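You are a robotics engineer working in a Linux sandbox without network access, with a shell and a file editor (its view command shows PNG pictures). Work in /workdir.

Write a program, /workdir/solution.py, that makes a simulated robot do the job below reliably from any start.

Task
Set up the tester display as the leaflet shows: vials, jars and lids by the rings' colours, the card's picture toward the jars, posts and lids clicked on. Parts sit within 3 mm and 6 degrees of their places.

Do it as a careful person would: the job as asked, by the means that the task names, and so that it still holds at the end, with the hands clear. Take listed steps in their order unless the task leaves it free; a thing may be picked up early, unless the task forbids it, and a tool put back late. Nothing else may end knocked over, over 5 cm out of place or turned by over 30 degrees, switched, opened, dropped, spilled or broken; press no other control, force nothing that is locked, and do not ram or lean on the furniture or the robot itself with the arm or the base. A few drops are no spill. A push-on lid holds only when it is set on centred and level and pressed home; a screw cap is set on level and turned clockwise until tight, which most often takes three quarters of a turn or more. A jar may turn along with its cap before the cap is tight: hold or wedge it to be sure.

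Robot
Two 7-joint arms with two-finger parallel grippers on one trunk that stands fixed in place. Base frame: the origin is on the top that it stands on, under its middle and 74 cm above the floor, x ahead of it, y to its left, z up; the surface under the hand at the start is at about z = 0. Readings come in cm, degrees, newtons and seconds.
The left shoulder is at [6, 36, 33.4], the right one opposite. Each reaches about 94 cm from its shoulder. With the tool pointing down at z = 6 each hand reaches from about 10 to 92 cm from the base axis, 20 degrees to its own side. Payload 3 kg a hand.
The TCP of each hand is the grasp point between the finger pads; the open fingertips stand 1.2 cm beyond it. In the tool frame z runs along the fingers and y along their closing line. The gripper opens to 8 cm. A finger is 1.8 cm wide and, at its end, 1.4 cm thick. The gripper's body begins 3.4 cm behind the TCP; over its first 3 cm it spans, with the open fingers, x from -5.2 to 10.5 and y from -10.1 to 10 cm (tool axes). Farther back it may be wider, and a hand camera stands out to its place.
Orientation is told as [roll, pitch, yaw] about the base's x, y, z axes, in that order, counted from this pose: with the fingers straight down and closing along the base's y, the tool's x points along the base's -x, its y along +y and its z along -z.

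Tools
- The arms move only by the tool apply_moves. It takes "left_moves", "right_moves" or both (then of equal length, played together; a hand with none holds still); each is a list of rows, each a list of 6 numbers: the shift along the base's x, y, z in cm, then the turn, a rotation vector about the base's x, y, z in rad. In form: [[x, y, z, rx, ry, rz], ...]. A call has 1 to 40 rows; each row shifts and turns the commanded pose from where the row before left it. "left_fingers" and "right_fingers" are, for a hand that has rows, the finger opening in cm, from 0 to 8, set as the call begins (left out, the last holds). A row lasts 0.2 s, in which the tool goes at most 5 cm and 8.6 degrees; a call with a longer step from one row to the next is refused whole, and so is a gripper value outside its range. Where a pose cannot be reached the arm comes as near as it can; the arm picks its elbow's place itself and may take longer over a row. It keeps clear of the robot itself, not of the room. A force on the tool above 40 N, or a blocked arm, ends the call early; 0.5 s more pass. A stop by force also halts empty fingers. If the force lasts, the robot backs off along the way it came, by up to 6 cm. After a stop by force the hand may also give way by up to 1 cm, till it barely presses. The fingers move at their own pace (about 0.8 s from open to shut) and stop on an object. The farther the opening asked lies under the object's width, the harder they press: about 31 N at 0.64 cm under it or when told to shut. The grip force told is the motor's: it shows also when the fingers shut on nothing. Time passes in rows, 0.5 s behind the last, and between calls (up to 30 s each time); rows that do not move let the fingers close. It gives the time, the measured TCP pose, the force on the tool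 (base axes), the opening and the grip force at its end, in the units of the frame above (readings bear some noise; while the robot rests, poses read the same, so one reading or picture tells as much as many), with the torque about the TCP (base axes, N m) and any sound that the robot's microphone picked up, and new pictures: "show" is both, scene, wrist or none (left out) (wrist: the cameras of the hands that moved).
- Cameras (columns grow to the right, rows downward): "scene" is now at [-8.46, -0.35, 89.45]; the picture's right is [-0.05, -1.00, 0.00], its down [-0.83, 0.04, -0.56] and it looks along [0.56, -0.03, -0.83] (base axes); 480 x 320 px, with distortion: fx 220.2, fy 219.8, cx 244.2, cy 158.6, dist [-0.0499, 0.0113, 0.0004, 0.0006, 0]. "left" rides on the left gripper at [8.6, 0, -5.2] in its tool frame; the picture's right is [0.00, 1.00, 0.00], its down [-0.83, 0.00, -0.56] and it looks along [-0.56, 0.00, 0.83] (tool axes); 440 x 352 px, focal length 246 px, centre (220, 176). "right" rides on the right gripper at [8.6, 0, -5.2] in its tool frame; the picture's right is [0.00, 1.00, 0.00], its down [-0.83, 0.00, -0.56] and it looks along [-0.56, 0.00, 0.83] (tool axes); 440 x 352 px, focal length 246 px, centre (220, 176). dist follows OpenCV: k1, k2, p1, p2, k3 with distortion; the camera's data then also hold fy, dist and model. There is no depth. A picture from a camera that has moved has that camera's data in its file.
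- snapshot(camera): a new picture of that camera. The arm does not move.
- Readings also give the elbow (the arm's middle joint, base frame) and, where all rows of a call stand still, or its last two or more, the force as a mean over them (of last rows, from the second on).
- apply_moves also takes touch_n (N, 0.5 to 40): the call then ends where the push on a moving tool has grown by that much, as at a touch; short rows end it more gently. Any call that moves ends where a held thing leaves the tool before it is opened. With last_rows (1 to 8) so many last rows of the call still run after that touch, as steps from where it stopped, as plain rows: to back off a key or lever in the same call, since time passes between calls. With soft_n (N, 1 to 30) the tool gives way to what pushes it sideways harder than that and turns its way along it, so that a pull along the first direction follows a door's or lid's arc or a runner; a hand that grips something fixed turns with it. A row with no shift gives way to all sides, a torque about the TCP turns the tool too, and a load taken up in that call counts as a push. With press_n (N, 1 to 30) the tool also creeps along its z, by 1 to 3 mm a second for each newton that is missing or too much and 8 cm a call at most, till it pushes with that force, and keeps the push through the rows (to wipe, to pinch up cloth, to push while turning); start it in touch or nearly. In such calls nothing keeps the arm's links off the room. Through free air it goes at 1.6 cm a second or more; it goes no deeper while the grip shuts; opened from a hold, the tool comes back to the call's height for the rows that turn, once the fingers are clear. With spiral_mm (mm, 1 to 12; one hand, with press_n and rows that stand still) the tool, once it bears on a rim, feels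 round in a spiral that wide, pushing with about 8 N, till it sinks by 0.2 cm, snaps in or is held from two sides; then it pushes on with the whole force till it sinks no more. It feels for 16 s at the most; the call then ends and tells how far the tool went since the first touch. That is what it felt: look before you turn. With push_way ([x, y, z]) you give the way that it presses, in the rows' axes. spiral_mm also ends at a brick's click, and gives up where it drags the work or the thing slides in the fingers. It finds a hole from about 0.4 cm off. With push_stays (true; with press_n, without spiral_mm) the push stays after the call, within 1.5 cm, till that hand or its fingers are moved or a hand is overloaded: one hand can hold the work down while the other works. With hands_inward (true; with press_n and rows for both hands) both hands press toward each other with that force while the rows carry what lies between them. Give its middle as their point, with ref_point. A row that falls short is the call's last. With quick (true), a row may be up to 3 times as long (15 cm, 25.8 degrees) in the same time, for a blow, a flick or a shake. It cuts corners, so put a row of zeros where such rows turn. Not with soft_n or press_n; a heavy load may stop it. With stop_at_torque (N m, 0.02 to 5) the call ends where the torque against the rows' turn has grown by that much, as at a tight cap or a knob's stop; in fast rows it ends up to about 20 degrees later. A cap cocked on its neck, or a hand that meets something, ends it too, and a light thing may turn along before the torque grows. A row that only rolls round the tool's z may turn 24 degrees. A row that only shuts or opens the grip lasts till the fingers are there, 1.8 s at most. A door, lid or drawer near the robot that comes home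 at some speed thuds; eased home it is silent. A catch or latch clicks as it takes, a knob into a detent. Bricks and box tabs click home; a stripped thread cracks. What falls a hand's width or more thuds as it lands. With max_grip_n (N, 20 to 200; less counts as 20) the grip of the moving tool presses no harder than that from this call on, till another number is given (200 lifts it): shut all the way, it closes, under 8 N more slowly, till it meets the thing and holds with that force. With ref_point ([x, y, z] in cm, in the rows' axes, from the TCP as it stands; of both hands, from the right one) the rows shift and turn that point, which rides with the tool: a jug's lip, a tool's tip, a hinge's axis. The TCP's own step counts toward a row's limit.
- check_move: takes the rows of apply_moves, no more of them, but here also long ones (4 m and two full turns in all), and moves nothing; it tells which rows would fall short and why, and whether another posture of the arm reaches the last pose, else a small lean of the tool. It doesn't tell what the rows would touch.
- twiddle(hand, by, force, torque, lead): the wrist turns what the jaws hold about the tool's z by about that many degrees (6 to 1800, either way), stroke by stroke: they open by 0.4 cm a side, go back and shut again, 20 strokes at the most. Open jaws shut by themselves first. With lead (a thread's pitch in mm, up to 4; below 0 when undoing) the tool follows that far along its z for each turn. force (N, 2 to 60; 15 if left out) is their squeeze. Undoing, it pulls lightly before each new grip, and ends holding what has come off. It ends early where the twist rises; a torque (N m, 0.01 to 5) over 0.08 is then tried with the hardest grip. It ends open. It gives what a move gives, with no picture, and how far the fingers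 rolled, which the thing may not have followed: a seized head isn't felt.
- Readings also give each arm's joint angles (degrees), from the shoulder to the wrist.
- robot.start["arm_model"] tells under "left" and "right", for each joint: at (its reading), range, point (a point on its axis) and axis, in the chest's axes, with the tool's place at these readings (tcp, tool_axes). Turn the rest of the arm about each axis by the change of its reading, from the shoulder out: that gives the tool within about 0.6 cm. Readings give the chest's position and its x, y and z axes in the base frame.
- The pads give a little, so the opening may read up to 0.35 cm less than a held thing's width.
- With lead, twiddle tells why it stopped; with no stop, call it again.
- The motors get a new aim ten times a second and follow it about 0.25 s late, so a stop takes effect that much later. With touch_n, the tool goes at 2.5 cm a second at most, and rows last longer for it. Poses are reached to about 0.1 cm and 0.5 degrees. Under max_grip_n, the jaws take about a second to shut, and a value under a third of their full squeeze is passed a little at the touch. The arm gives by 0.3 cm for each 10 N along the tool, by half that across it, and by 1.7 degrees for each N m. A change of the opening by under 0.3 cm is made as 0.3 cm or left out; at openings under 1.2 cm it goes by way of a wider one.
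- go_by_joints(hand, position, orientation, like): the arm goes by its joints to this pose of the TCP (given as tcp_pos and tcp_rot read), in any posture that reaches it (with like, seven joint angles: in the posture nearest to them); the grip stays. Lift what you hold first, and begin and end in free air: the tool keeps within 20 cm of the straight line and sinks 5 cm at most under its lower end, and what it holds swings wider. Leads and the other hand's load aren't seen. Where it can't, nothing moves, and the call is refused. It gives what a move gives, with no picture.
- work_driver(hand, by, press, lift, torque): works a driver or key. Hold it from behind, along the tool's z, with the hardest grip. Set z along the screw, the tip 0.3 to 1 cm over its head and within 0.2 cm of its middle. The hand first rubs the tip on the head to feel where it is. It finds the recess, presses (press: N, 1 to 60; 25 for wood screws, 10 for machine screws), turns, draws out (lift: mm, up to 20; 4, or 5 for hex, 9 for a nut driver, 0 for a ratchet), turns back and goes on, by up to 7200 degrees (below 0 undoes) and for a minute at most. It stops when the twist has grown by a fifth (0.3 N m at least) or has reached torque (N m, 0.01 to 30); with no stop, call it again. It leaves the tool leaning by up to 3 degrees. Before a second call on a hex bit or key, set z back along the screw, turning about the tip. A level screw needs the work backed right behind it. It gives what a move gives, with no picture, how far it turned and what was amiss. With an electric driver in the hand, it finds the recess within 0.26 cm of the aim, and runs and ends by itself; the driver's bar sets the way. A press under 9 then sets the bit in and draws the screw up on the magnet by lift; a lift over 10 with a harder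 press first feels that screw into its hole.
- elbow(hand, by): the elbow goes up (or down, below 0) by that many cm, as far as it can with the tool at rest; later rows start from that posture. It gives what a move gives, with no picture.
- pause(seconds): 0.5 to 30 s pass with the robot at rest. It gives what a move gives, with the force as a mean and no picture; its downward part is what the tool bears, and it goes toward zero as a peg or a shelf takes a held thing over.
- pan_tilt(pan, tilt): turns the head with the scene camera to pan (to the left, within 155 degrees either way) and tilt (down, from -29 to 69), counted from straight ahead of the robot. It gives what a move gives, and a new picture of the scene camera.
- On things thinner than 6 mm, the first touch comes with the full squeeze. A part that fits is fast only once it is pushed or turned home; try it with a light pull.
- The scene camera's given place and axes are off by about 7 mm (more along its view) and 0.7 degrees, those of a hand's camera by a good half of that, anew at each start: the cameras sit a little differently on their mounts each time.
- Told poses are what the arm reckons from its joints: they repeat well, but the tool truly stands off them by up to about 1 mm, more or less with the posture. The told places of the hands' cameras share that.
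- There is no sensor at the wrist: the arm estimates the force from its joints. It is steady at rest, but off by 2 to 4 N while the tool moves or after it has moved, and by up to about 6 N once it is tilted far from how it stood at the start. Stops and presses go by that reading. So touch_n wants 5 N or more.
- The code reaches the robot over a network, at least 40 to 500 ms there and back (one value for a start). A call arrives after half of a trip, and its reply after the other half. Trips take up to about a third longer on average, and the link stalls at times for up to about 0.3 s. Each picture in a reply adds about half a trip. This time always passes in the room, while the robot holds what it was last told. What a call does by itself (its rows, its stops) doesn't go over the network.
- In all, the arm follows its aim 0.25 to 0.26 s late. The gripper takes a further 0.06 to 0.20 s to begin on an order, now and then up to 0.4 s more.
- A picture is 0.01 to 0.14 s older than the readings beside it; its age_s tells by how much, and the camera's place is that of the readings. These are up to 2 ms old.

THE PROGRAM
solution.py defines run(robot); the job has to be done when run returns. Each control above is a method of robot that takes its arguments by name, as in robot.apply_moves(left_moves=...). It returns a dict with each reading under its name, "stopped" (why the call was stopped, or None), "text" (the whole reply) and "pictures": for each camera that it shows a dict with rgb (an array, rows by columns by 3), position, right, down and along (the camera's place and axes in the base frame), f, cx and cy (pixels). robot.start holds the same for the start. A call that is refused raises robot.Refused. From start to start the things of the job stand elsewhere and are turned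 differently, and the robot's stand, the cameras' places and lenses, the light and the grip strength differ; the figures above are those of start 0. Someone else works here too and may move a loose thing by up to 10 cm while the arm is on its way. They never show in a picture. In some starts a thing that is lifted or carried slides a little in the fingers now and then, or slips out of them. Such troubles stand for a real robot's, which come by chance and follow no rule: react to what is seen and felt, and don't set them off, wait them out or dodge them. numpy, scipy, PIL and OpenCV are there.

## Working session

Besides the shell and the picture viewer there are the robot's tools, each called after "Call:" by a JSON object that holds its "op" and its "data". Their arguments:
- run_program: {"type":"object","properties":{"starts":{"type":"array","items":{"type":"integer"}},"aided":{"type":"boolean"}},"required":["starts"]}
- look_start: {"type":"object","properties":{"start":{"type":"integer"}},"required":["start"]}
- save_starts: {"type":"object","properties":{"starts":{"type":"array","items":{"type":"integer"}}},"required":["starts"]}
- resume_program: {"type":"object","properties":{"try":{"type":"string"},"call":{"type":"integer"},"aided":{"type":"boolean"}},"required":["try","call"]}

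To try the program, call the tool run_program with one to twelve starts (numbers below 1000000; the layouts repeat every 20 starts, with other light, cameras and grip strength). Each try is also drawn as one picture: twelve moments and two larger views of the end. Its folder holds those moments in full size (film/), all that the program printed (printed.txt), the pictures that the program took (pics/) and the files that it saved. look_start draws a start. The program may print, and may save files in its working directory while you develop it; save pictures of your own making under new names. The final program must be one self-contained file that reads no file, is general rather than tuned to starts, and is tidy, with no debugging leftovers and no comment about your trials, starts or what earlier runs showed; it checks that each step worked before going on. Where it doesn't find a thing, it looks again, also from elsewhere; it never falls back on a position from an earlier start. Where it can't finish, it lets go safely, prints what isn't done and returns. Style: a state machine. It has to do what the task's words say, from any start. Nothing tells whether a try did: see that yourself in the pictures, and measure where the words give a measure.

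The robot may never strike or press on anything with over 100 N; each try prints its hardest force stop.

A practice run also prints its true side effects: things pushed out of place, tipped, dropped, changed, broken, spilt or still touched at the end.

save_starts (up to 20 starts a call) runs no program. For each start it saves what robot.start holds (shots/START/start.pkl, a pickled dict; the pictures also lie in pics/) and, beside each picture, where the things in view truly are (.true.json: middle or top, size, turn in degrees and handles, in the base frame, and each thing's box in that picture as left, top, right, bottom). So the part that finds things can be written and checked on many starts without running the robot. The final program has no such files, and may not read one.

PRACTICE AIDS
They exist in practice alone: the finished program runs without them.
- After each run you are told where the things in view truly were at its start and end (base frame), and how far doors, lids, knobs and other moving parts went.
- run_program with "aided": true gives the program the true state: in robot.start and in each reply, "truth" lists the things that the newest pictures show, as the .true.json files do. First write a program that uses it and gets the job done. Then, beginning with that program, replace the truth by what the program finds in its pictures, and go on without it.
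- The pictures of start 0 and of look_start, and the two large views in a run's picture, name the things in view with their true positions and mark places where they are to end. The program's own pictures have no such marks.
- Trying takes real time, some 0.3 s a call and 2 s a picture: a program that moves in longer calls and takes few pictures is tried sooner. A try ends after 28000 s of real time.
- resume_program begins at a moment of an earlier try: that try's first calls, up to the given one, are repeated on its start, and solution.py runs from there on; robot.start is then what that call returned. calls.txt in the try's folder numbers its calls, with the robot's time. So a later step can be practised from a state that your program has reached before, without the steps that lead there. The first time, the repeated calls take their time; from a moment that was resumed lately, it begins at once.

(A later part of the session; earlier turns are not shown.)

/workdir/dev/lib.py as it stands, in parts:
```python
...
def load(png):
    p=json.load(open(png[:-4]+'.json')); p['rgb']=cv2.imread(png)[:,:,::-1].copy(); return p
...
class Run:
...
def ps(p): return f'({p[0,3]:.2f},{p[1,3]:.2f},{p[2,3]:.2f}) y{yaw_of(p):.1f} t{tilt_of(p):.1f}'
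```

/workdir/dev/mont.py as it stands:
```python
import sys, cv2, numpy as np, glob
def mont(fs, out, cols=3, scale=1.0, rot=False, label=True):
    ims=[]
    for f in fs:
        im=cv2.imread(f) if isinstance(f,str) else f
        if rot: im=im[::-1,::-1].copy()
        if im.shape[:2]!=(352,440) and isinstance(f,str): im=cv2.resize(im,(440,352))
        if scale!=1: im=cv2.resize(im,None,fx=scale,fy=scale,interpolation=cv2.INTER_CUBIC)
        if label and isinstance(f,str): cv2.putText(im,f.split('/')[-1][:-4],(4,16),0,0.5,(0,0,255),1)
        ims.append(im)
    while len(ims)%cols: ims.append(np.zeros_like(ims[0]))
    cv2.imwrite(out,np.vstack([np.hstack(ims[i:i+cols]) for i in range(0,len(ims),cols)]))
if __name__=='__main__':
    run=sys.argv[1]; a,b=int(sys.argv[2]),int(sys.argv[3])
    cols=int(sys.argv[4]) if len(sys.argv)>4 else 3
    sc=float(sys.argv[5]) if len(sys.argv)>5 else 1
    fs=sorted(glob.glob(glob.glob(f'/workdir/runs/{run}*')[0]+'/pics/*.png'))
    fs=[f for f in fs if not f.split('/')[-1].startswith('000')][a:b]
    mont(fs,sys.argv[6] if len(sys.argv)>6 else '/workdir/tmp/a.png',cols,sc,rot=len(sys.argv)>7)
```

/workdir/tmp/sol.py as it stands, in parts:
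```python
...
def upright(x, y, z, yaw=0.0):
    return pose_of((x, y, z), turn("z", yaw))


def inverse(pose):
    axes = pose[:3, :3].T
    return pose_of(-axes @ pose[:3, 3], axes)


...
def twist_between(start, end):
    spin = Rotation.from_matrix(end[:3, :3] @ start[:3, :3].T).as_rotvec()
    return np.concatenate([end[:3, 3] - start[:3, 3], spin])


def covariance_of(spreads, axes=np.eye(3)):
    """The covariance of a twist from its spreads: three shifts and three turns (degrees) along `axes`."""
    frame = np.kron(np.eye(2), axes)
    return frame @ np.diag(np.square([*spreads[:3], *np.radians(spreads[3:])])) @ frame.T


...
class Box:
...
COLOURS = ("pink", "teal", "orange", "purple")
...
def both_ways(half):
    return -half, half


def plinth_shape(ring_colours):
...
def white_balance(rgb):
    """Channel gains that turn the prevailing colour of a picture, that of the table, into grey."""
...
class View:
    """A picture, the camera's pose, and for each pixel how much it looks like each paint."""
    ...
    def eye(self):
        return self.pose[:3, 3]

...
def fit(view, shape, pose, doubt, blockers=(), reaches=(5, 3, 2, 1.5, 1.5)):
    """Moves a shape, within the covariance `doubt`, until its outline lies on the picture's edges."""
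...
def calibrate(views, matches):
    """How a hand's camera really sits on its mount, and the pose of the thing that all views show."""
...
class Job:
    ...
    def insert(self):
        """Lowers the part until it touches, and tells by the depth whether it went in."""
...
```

View /workdir/tmp/m.png

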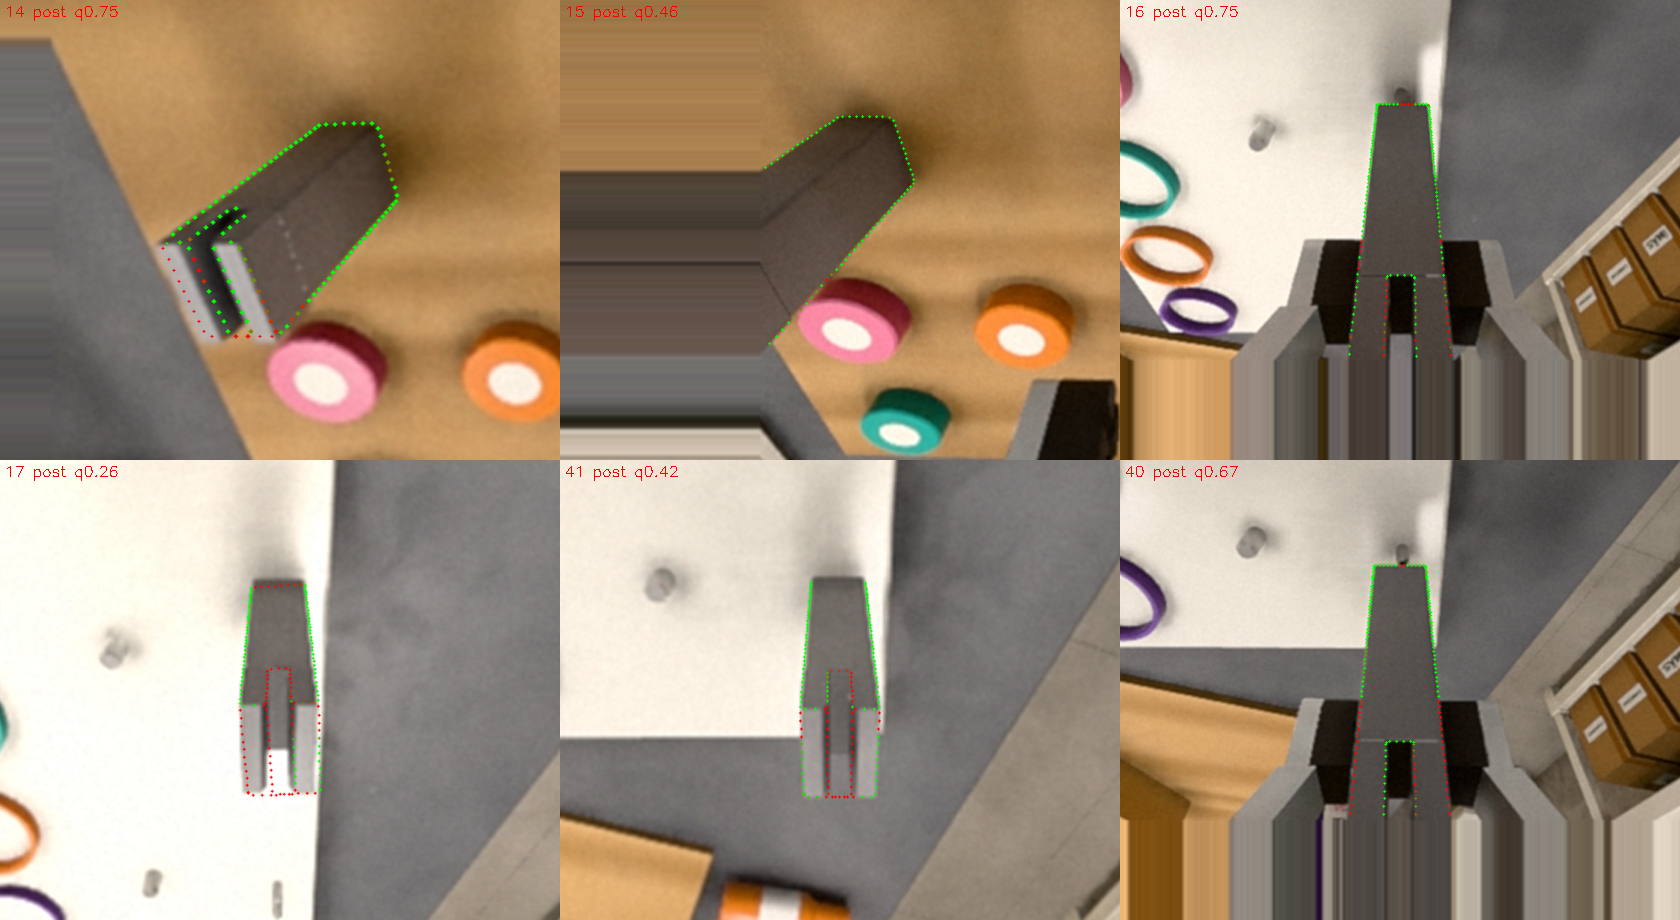

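View /workdir/tmp/m2.png

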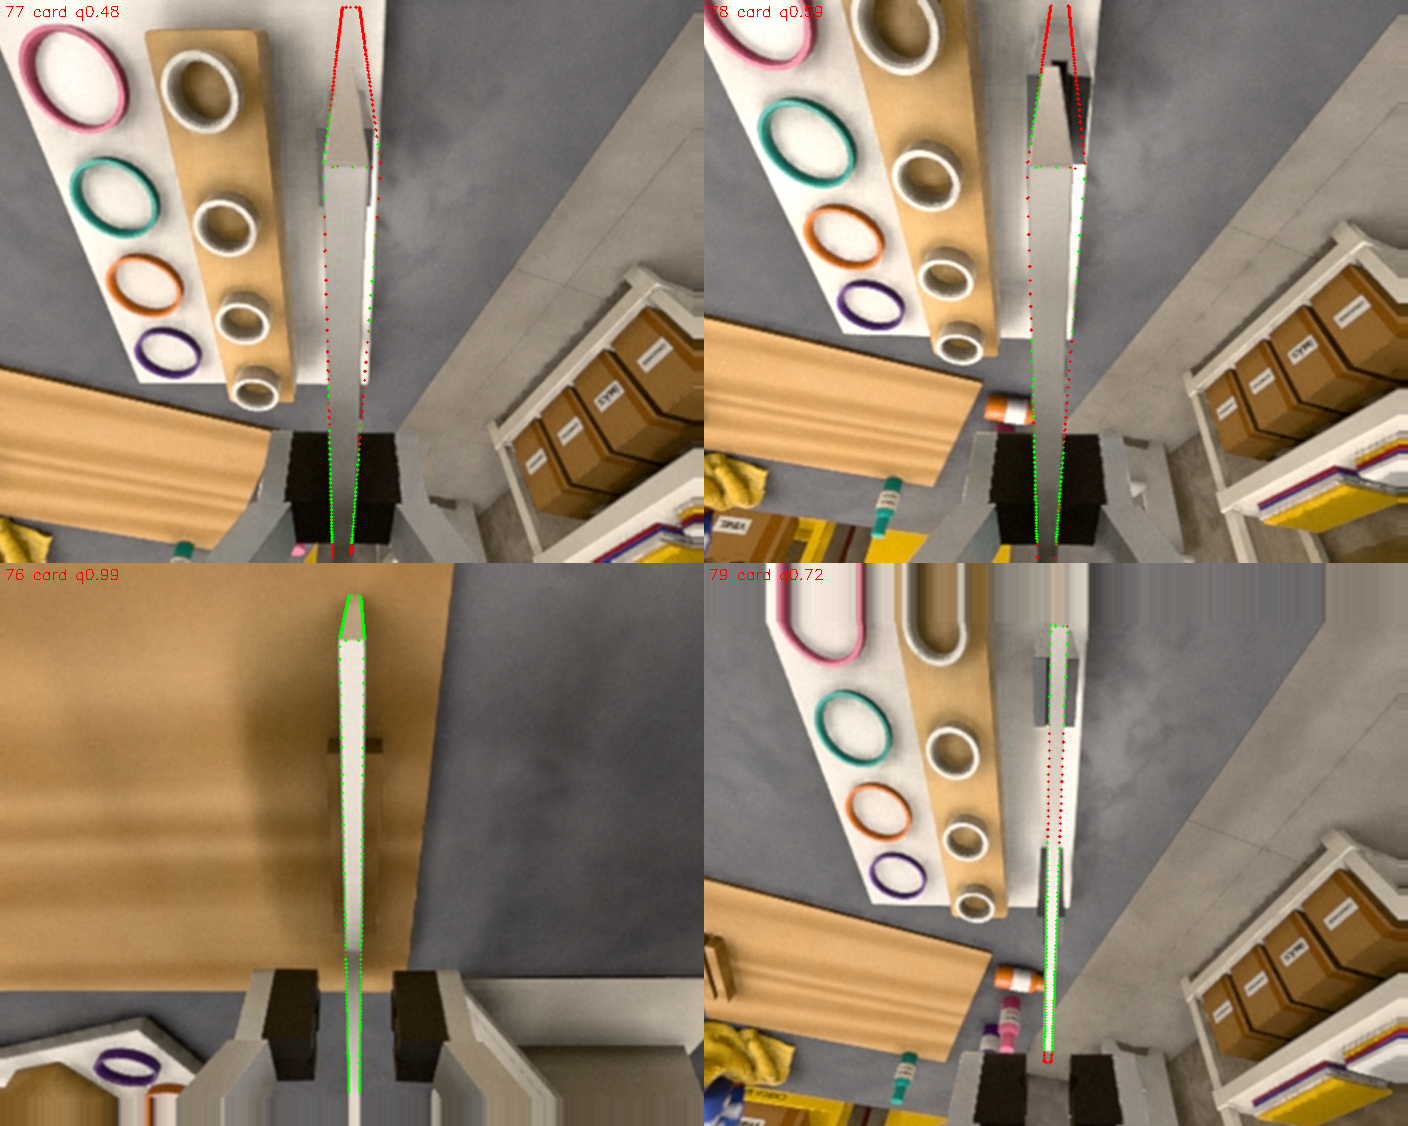

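```bash
cd /workdir; grep "fingers': 0.0" runs/012_start0/log.txt | sed 's/.* g \([0-9.]*\) J.*/\1/' | tr '\n' ' '; cat > tmp/g.py <<'E'
import sys; sys.path.insert(0,'/workdir/dev')
from lib import *
import sol
for run in ('011','012'):
  R=Run(run)
  for idx,name in (((1,2,3,4),'L'),((5,6,7,8),'R')):
    pics=[load(R.pics[i]) for i in idx]
    gains=white_balance(np.hstack([p['rgb'] for p in pics]))
    for gamma in (1,1.5,2,2.5):
        views=[View(p,gains) for p in pics]
        for v,p in zip(views,pics): v.linear=(p['rgb'].astype(np.float32)/255)**gamma
        sh=plinth_shape(COLOURS); sh.solids[0]=Box('white',both_ways(12.2),both_ways(8.8),(0,1.4))
        mount=np.eye(4)
        for it in range(2):
            views=[View(p,gains,mount) for p in pics]
            for v,p in zip(views,pics): v.linear=(p['rgb'].astype(np.float32)/255)**gamma
            ms=[fit(v,sh,upright(55.2,-2.2,0,-70),covariance_of((1,1,1,1.5,1.5,3)),reaches=(9,6,4,3,2,1.5,1.5)) for v in views]
            mount,pose=calibrate(views,ms)
        res=np.array([twist_between(m.pose, v.pose @ inverse(v.told @ mount) @ pose) * [1, 1, 1, 57.3, 57.3, 57.3] for v,m in zip(views,ms)])
        print(run,name,gamma,mount[:3,3],np.degrees(Rotation.from_matrix(mount[:3,:3]).as_rotvec()),ps(pose),np.array([m.quality for m in ms]),np.sqrt((res**2).mean(0)))
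E
python3 tmp/g.py
```

```text
1.82 1.79 4.37 0.42 2.09 2.17 2.17 2.17 3.69 3.69 011 L 1 [ 0.04 -0.36  0.72] [ 0.65 -0.39 -0.13] (55.11,-2.19,-0.17) y-70.5 t0.0 [0.05 0.44 0.39 0.7 ] [0.03 0.03 0.03 0.06 0.11 0.02]
011 L 1.5 [ 0.04 -0.37  0.71] [ 0.63 -0.38 -0.12] (55.11,-2.19,-0.18) y-70.5 t0.0 [0.05 0.45 0.41 0.74] [0.03 0.03 0.02 0.08 0.1  0.02]
011 L 2 [ 0.03 -0.37  0.7 ] [ 0.62 -0.38 -0.1 ] (55.11,-2.19,-0.19) y-70.5 t0.0 [0.06 0.42 0.4  0.73] [0.03 0.03 0.02 0.1  0.09 0.03]
011 L 2.5 [ 0.03 -0.38  0.69] [ 0.61 -0.39 -0.07] (55.11,-2.19,-0.21) y-70.5 t0.0 [0.06 0.44 0.42 0.73] [0.02 0.03 0.02 0.11 0.09 0.03]
011 R 1 [-0.1   0.4   0.44] [-0.35 -0.21 -0.18] (55.16,-2.22,-0.10) y-70.0 t0.1 [0.06 0.78 0.69 0.9 ] [0.01 0.01 0.03 0.05 0.08 0.02]
011 R 1.5 [-0.1   0.4   0.43] [-0.35 -0.21 -0.17] (55.16,-2.22,-0.10) y-70.0 t0.1 [0.06 0.8  0.68 0.89] [0.01 0.01 0.03 0.04 0.08 0.02]
011 R 2 [-0.1   0.41  0.42] [-0.34 -0.21 -0.16] (55.16,-2.22,-0.11) y-70.0 t0.1 [0.06 0.8  0.7  0.9 ] [0.01 0.01 0.03 0.04 0.09 0.02]
011 R 2.5 [-0.1   0.41  0.42] [-0.34 -0.21 -0.16] (55.16,-2.22,-0.11) y-70.0 t0.1 [0.06 0.8  0.71 0.9 ] [0.01 0.01 0.03 0.04 0.1  0.02]
012 L 1 [ 0.03 -0.3   0.64] [ 0.58 -0.29 -0.25] (55.09,-2.15,-0.07) y-70.3 t0.1 [0.05 0.43 0.35 0.7 ] [0.01 0.02 0.01 0.03 0.13 0.03]
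012 L 1.5 [ 0.02 -0.31  0.62] [ 0.56 -0.28 -0.24] (55.09,-2.15,-0.09) y-70.3 t0.0 [0.06 0.47 0.35 0.72] [0.01 0.02 0.02 0.03 0.13 0.02]
012 L 2 [ 0.02 -0.32  0.61] [ 0.55 -0.28 -0.22] (55.09,-2.15,-0.10) y-70.3 t0.0 [0.06 0.48 0.36 0.72] [0.01 0.02 0.02 0.04 0.12 0.02]
012 L 2.5 [ 0.02 -0.33  0.6 ] [ 0.54 -0.28 -0.19] (55.09,-2.15,-0.11) y-70.4 t0.0 [0.06 0.49 0.36 0.72] [0.01 0.02 0.02 0.04 0.1  0.01]
012 R 1 [-0.05  0.34  0.55] [-0.38 -0.31  0.06] (55.18,-2.24,-0.20) y-70.3 t0.0 [0.07 0.75 0.72 0.86] [0.04 0.02 0.06 0.06 0.03 0.09]
012 R 1.5 [-0.04  0.34  0.55] [-0.38 -0.31  0.05] (55.18,-2.24,-0.21) y-70.3 t0.0 [0.07 0.75 0.71 0.88] [0.04 0.02 0.06 0.06 0.04 0.09]
012 R 2 [-0.04  0.34  0.54] [-0.39 -0.32  0.05] (55.18,-2.24,-0.21) y-70.3 t0.0 [0.07 0.75 0.7  0.89] [0.04 0.02 0.06 0.05 0.04 0.09]
012 R 2.5 [-0.04  0.33  0.54] [-0.39 -0.32  0.05] (55.18,-2.24,-0.22) y-70.3 t0.1 [0.07 0.74 0.7  0.9 ] [0.04 0.02 0.06 0.05 0.05 0.08]
```

```bash
cd /workdir; sed -n '899,951p;1143,1186p;1286,1332p' runs/012_start0/log.txt | grep -v "apply . 1  \[" | cut -c1-200; python3 - <<'E'
import json
print([ [t['foot_top_z'][0] for t in json.load(open(f'/workdir/shots/{s}/pics/000_scene.true.json'))['things'] if 'plinth' in t['name']] for s in range(20)])
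E
```

```text
[549   926s r 900] == choose_part card 
[549   926s r 900]   plan pink vial (67.47,-27.87,-0.10) y11.0 t0.2 ('right', (0, 3.6, 2.2, 0.0, 10, 0.0), -19, 20, np.float64(0.81)) 0.1s
[549   926s r 900]   plan teal vial (58.13,-44.68,0.47) y3.5 t0.4 ('right', (0, 3.6, 2.2, 0.0, 10, 0.0), -27, 20, np.float64(0.68)) 0.1s
[549   926s r 900]   plan orange vial (64.19,-22.65,1.03) y102.0 t90.2 ('right', (-0.55, 5.4, 1.44, 0.0, 55, 1.35), 6, 95, np.float64(2.71)) 0.6s
[549   926s r 900]   plan purple vial (66.97,-34.39,-0.14) y-6.9 t0.3 ('right', (0, 3.6, 2.2, 0.0, 10, 0.0), 23, 20, np.float64(0.82)) 0.1s
[549   926s r 900] == approach orange vial 
[549   926s r 901]   plan orange vial (64.19,-22.65,1.03) y102.0 t90.2 ('right', (-0.55, 5.4, 1.44, 0.0, 55, 1.35), 6, 95, np.float64(2.71)) 0.6s
[550   931s r 905]     go_by l 0  [41.98, 61.26, 42.05] [0.0, 0.0, 34.9] F [1.5, -1.1, -0.3] g 7.94 J [-33, -22, -2, 128, -1, 73, 0] ez 65.8  
[551   934s r 907]     go_by r 0  [67.62, -22.54, 33.95] [0.0, 35.1, 6.1] F [-1.2, 0.3, -0.9] g 7.98 J [10, 49, 2, 42, 2, 124, 7] ez 47.99  
[552   936s r 908]     apply r 6 {'right_fingers': 8.0} [69.51, -22.08, 12.19] [0.0, 35.2, 5.6] F [0.1, 1.1, 0.4] g 7.98 J [10, 59, 2, 56, 2, 100, 6] ez 42.59  
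[553   936s r 909]     pic 118 right
[553   936s r 909]   match 118 orange vial q0.80 v1.00 (64.19,-22.56,1.05) y153.9 t92.9 d [-0.01  0.09  0.02]
[553   936s r 909]   plan orange vial (64.19,-22.63,1.03) y111.8 t90.5 ('right', (-0.55, 3.2, 2.2, 0.0, 48, 1.0), 6, 95, np.float64(4.81)) 0.3s
[556   939s r 911]     apply r 2 {'right_fingers': 3.5} [67.37, -22.35, 4.27] [-0.4, 42.5, 5.3] F [-0.7, 0.1, -0.3] g 3.53 J [10, 70, 2, 48, 2, 104, 6] ez 36.3  
[557   939s r 912]     pic 119 right
[557   939s r 912]   match 119 orange vial q0.69 v1.00 (64.24,-22.58,0.97) y130.2 t91.7 d [ 0.05  0.05 -0.06]
[557   939s r 912] == grasp orange vial 
[559   942s r 914]     apply r 5 {'touch_n': 9} [67.4, -22.35, 1.48] [0.3, 42.9, 5.7] F [-0.7, 1.1, 1.5] g 3.53 J [10, 75, 2, 43, 2, 104, 6] ez 33.5  
[564   946s r 917]     apply r 1 {'right_fingers': 0.0} [67.39, -22.25, 1.51] [0.3, 42.8, 6.3] F [0.3, 1.1, 0.2] g 2.09 J [10, 75, 2, 43, 2, 105, 5] ez 33.38  
[565   947s r 919]     apply r 4  [67.38, -22.28, 4.47] [0.3, 42.8, 6.3] F [-0.6, 1.4, 0.1] g 2.09 J [10, 71, 2, 47, 2, 105, 5] ez 35.99  
[565   947s r 919] == carry orange vial 
[566   948s r 921]     apply r 3  [67.39, -22.27, 10.51] [0.3, 42.9, 6.3] F [-0.5, 2.2, -1.7] g 2.09 J [10, 64, 2, 50, 2, 108, 6] ez 39.8  
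[567   954s r 930]     apply r 23  [57.58, -4.76, 10.56] [0.2, -48.3, 94.8] F [-1.0, 3.3, 0.2] g 2.09 J [-38, 57, 61, 124, 4, 18, -92] ez 47.4  
[568   954s r 931] == align orange vial 
[569   954s r 931]     pic 120 right
[569   954s r 931]   held orange vial q0.87 v0.67 meas [ 0.1  -0.03  0.03 -0.2   1.37  0.23] sd [0.03 0.01 0.02 0.46 0.49 0.4 ] used [ 0.05 -0.03  0.03 -0.17  0.88  0.2 ]
[569   954s r 931]   match 120 plinth q0.86 v0.39 (54.94,-1.83,-0.09) y-69.6 t0.2 d [-0.13  0.2   0.04]
[569   954s r 932]   match 120 riser q0.57 v0.79 (56.30,-1.34,1.36) y-69.9 t0.1 d [0.01 0.03 0.05]
[569   954s r 932] == insert orange vial 
[573   959s r 940]     apply r 9 {'touch_n': 7.0} [57.38, -4.64, 7.97] [-0.8, -48.8, 95.2] F [-1.0, 1.3, 0.8] g 2.09 J [-36, 60, 59, 124, 3, 15, -94] ez 45.49 STOP stopped in row 8 (right hand): the f
[573   959s r 940] == release orange vial h0.56 off [ 0.09 -0.  ]
[575   961s r 943]     apply r 1 {'right_fingers': 2.8000000000000003} [57.29, -4.67, 8.0] [-0.3, -49.1, 95.1] F [-0.5, 1.5, -0.8] g 2.77 J [-37, 60, 59, 124, 3, 15, -94] ez 45.42  
[576   963s r 945]     apply r 4  [57.31, -4.64, 13.5] [-0.3, -49.0, 95.1] F [-0.7, 1.9, -0.1] g 2.77 J [-40, 55, 65, 126, 4, 18, -90] ez 48.81  
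[576   963s r 945] == verify orange vial h0.59 off [-0.03 -0.02]
[577   964s r 946]     apply r 2  [57.29, -4.63, 18.46] [-0.3, -49.0, 95.1] F [0.1, 2.5, -0.3] g 2.77 J [-44, 50, 70, 127, 6, 22, -87] ez 51.5  
[578   964s r 946]     pic 121 right
[578   964s r 946]   match 121 plinth q0.81 v0.28 (54.83,-1.79,-0.18) y-69.9 t0.3 d [-0.11  0.04 -0.09]
[578   964s r 946]   match 121 riser q0.94 v0.24 (56.27,-1.32,1.27) y-69.7 t0.3 d [0.07 0.   0.01]
[578   964s r 946]   match 121 orange vial q0.09 v0.57 (57.28,-4.06,4.44) y95.6 t2.3 d [ 0.02  0.   -0.21]
[578   964s r 946] !! TROUBLE verify orange vial it does not sit in its place
[578   964s r 946] == recover orange vial 
[675  1124s r1088] == approach teal vial 
[675  1124s r1088]   plan teal vial (58.12,-44.68,0.47) y3.4 t0.4 ('right', (0, 3.6, 2.2, 0.0, 10, 0.0), -27, 20, np.float64(0.68)) 0.1s
[677  1131s r1092]     go_by r 0  [58.08, -44.68, 34.03] [-0.1, -10.2, -26.6] F [0.8, -0.2, 0.0] g 7.98 J [-8, -8, -1, 130, -4, 49, 21] ez 65.91  
[678  1133s r1093]     apply r 5 {'right_fingers': 8.0} [58.16, -44.57, 16.75] [0.1, -9.8, -26.6] F [0.7, 1.0, 1.3] g 7.98 J [-8, 9, -1, 138, -6, 24, 23] ez 63.39  
[679  1133s r1094]     pic 145 right
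[679  1133s r1094]   match 145 teal vial q0.92 v1.00 (58.19,-44.61,0.44) y5.3 t0.6 d [ 0.07  0.07 -0.03]
[679  1133s r1094]   plan teal vial (58.13,-44.67,0.47) y3.6 t0.4 ('right', (0, 3.6, 2.2, 0.0, 10, 0.0), -26, 20, np.float64(0.68)) 0.1s
[680  1134s r1095]     apply r 2 {'right_fingers': 3.5} [58.13, -44.68, 8.91] [0.2, -9.9, -26.6] F [-0.6, -0.4, -0.1] g 3.5 J [-7, 20, -3, 138, -8, 13, 25] ez 60.28  
[681  1134s r1095]     pic 146 right
[681  1134s r1095]   match 146 teal vial q0.88 v1.00 (58.29,-44.65,0.38) y3.6 t0.6 d [ 0.16  0.02 -0.09]
[681  1134s r1095] == grasp teal vial 
[683  1138s r1098]     apply r 9 {'touch_n': 9} [58.01, -44.64, 4.07] [0.2, -9.9, -26.6] F [-0.9, 1.2, 2.3] g 3.5 J [-6, 28, -4, 136, -9, 7, 26] ez 57.58  
[685  1140s r1100]     apply r 1 {'right_fingers': 0.0} [58.13, -44.66, 4.07] [-0.1, -10.0, -26.1] F [1.4, 0.1, 1.1] g 2.17 J [-6, 28, -4, 136, -9, 7, 26] ez 57.51  
[686  1141s r1102]     apply r 4  [58.16, -44.68, 7.05] [-0.1, -10.0, -26.1] F [-1.0, 0.4, -0.6] g 2.17 J [-6, 23, -4, 137, -9, 11, 25] ez 59.31  
[686  1141s r1102] == carry teal vial 
[687  1142s r1103]     apply r 2  [58.1, -44.67, 10.93] [-0.1, -10.0, -26.1] F [-0.4, 0.3, -0.5] g 2.17 J [-7, 17, -3, 138, -8, 16, 24] ez 61.2  
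[688  1146s r1109]     apply r 16  [55.26, 1.45, 10.88] [0.2, -10.0, 20.2] F [-0.7, 0.4, -1.3] g 2.13 J [24, 28, 13, 119, -20, 25, 32] ez 57.31  
[689  1146s r1110] == align teal vial 
[690  1146s r1110]     pic 147 right
[690  1146s r1110]   held teal vial q0.81 v0.70 meas [-0.11 -0.06  0.09 -0.33  0.27  0.14] sd [0.02 0.01 0.04 0.17 0.52 0.59] used [-0.07 -0.05  0.05 -0.3  -0.05  0.07]
[690  1146s r1110]   match 147 plinth q0.72 v0.36 (54.98,-1.92,-0.26) y-69.9 t0.2 d [ 0.15 -0.13 -0.08]
[690  1146s r1111]   match 147 riser q0.64 v0.82 (56.33,-1.38,1.20) y-69.9 t0.1 d [-0.09  0.06  0.01]
[690  1146s r1111] == insert teal vial 
[696  1154s r1120]     apply r 9 {'touch_n': 7.0} [55.31, 1.46, 7.71] [-0.6, -10.0, 20.2] F [0.6, 0.3, 0.9] g 2.13 J [26, 32, 10, 118, -23, 22, 35] ez 55.69 STOP stopped in row 9 (right hand): the for
[696  1154s r1120] == release teal vial h0.06 off [0.06 0.05]
[698  1155s r1123]     apply r 1 {'right_fingers': 2.8000000000000003} [55.28, 1.44, 7.79] [-0.3, -10.1, 20.2] F [0.1, -0.3, 0.3] g 2.81 J [26, 32, 11, 118, -23, 22, 35] ez 55.82  
[699  1157s r1125]     apply r 4  [55.33, 1.41, 12.83] [-0.3, -10.1, 20.2] F [-0.7, 0.2, 0.7] g 2.81 J [24, 26, 13, 119, -20, 27, 32] ez 58.29  
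[699  1157s r1125] == verify teal vial h0.14 off [0.03 0.05]
[700  1158s r1126]     apply r 2  [55.26, 1.42, 17.86] [-0.3, -10.1, 20.2] F [0.6, 0.7, 0.5] g 2.81 J [22, 20, 16, 119, -16, 32, 29] ez 60.3  
[701  1158s r1126]     pic 148 right
[701  1158s r1126]   match 148 plinth q0.56 v0.37 (54.94,-1.87,-0.34) y-69.9 t0.2 d [-0.04  0.05 -0.08]
[701  1158s r1126]   match 148 riser q0.80 v0.92 (56.28,-1.34,1.15) y-69.9 t0.2 d [-0.   -0.01  0.02]
[701  1158s r1126]   match 148 teal vial q0.87 v0.90 (55.31,1.39,4.00) y20.3 t0.7 d [-0.02 -0.05 -0.08]
[701  1158s r1126] == choose_part teal vial 
[757  1223s r1197] == approach purple jar 
[757  1223s r1198]   plan purple jar (51.93,27.70,0.63) y-15.8 t0.5 ('left', (0, 2.35, 3.74, 0.0, 8, 0.0), 44, 20, np.float64(2.1)) 0.7s
[758  1228s r1201]     apply r 5  [53.42, 6.72, 33.96] [-0.6, -8.5, -8.8] F [0.4, 0.4, -0.3] g 2.77 J [30, 13, 15, 102, -12, 61, 59] ez 62.3  
[759  1231s r1203]     go_by r 0  [42.11, -61.18, 42.03] [0.2, 0.0, -35.0] F [0.0, 0.3, 0.4] g 2.77 J [-34, -22, -1, 128, 0, 73, 0] ez 65.79  
[760  1234s r1205]     go_by l 0  [51.94, 27.67, 34.01] [0.0, -7.9, 44.1] F [-0.4, 1.8, 0.4] g 7.94 J [13, -16, 0, 137, -8, 56, 61] ez 65.99  
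[761  1236s r1206]     apply l 6 {'left_fingers': 8.0} [51.89, 27.7, 13.76] [0.0, -7.9, 44.1] F [1.0, 0.4, -0.5] g 7.94 J [11, 6, 0, 147, -16, 24, 69] ez 64.0  
[762  1236s r1206]     pic 157 left
[762  1236s r1206]   match 157 post q0.01 v0.65 (74.05,25.92,0.48) y-83.2 t3.6 d [ 0.05 -0.06  0.02]
[762  1236s r1206]   find 157 post q0.00 v0.00 
[762  1236s r1206]   match 157 pink jar q0.17 v1.00 (67.98,22.43,1.06) y39.7 t1.5 d [-0.36 -0.04  0.1 ]
[762  1236s r1207]   find 157 pink jar q0.93 v1.00 (68.33,22.44,-0.02) y21.8 t1.7
[762  1236s r1207]   match 157 purple jar q0.81 v1.00 (51.95,27.76,0.54) y-14.7 t0.2 d [ 0.01  0.07 -0.09]
[762  1236s r1207]   plan purple jar (51.93,27.71,0.61) y-15.8 t0.4 ('left', (0, 2.35, 3.74, 0.0, 8, 0.0), 44, 20, np.float64(2.1)) 0.4s
[763  1237s r1208]     apply l 2 {'left_fingers': 5.04} [52.03, 27.72, 6.01] [-0.1, -8.0, 44.2] F [-0.7, 0.3, 0.0] g 5.05 J [13, 19, -4, 144, -23, 13, 76] ez 60.6  
[764  1237s r1208]     pic 158 left
[764  1237s r1209]   match 158 purple jar q0.73 v1.00 (51.94,27.77,0.55) y-16.1 t0.6 d [ 0.01  0.07 -0.07]
[764  1237s r1209] == grasp purple jar 
[766  1240s r1210]     apply l 5 {'touch_n': 9} [52.01, 27.69, 2.98] [0.2, -8.4, 44.2] F [-1.9, 0.6, -0.4] g 5.05 J [16, 24, -8, 143, -25, 9, 78] ez 58.81  
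[771  1245s r1214]     apply l 1 {'left_fingers': 0.0} [51.88, 27.72, 2.94] [-0.1, -8.0, 44.3] F [1.0, -0.2, -0.6] g 3.69 J [16, 24, -7, 143, -25, 8, 78] ez 58.8  
[772  1246s r1216]     apply l 3  [51.84, 27.72, 5.89] [-0.1, -8.0, 44.3] F [0.0, -0.5, -1.9] g 3.69 J [14, 19, -5, 145, -23, 12, 76] ez 60.59  
[772  1246s r1216] == carry purple jar 
[773  1248s r1218]     apply l 4  [51.83, 27.69, 14.93] [-0.1, -8.0, 44.3] F [0.3, -0.4, -1.9] g 3.69 J [11, 4, -1, 147, -15, 26, 68] ez 64.4  
[774  1251s r1222]     apply l 14  [52.89, -11.96, 14.87] [-0.2, -7.9, 20.3] F [-0.1, 1.2, -1.2] g 3.69 J [36, 33, 12, 101, -20, 45, 80] ez 55.52  
[775  1252s r1223]     apply l 4  [52.78, -11.98, 5.29] [0.3, -7.9, 19.9] F [0.3, 0.8, -1.2] g 3.69 J [37, 43, 11, 99, -25, 37, 84] ez 50.81  
[775  1252s r1223] == align purple jar 
[776  1252s r1223]     pic 159 left
[776  1252s r1223]   held purple jar q0.73 v0.88 meas [-0.04 -0.02  0.02  0.1   1.17  0.04] sd [0.01 0.01 0.01 0.2  0.12 0.58] used [-0.03 -0.02  0.01  0.07  1.12  0.  ]
[776  1252s r1224]   match 159 plinth q0.75 v0.37 (54.91,-1.87,0.04) y-69.7 t0.3 d [-0.02  0.02  0.28]
[776  1252s r1224] == insert purple jar 
[779  1256s r1228]     apply l 7 {'touch_n': 7.0} [52.6, -12.02, 3.75] [0.2, -9.4, 19.9] F [0.1, 2.1, 3.7] g 3.69 J [38, 45, 9, 99, -26, 35, 86] ez 50.09  
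[779  1256s r1228] == release purple jar h0.01 off [-0.04 -0.04]
[781  1258s r1230]     apply l 1 {'left_fingers': 4.34} [52.62, -11.98, 3.65] [0.2, -9.4, 20.0] F [0.7, 0.5, 0.5] g 4.29 J [38, 45, 9, 99, -26, 35, 86] ez 50.02  
[782  1259s r1231]     apply l 3  [52.64, -11.87, 6.94] [0.1, -9.4, 20.0] F [0.2, -0.5, -0.3] g 4.29 J [38, 41, 10, 101, -25, 37, 85] ez 51.91  
[782  1259s r1231] == verify purple jar h-0.09 off [-0.02 -0.  ]
[783  1260s r1231]     apply l 2  [52.6, -11.93, 11.86] [0.1, -9.4, 20.0] F [0.4, 1.3, -0.8] g 4.29 J [37, 36, 11, 102, -23, 42, 83] ez 54.43  
[784  1260s r1232]     pic 160 left
[784  1260s r1232]   match 160 plinth q0.86 v0.49 (54.91,-1.85,-0.06) y-69.8 t0.3 d [-0.    0.02 -0.1 ]
[784  1260s r1232]   match 160 purple jar q0.74 v0.87 (52.68,-11.94,1.33) y19.9 t0.8 d [-0.05 -0.02  0.13]
[784  1260s r1232] == choose_part purple jar 
[[0.0], [0.0], [0.0], [0.0], [0.0], [0.0], [0.0], [0.0], [0.0], [0.0], [0.0], [0.0], [0.0], [0.0], [0.0], [0.0], [0.0], [0.0], [0.0], [0.0]]
```

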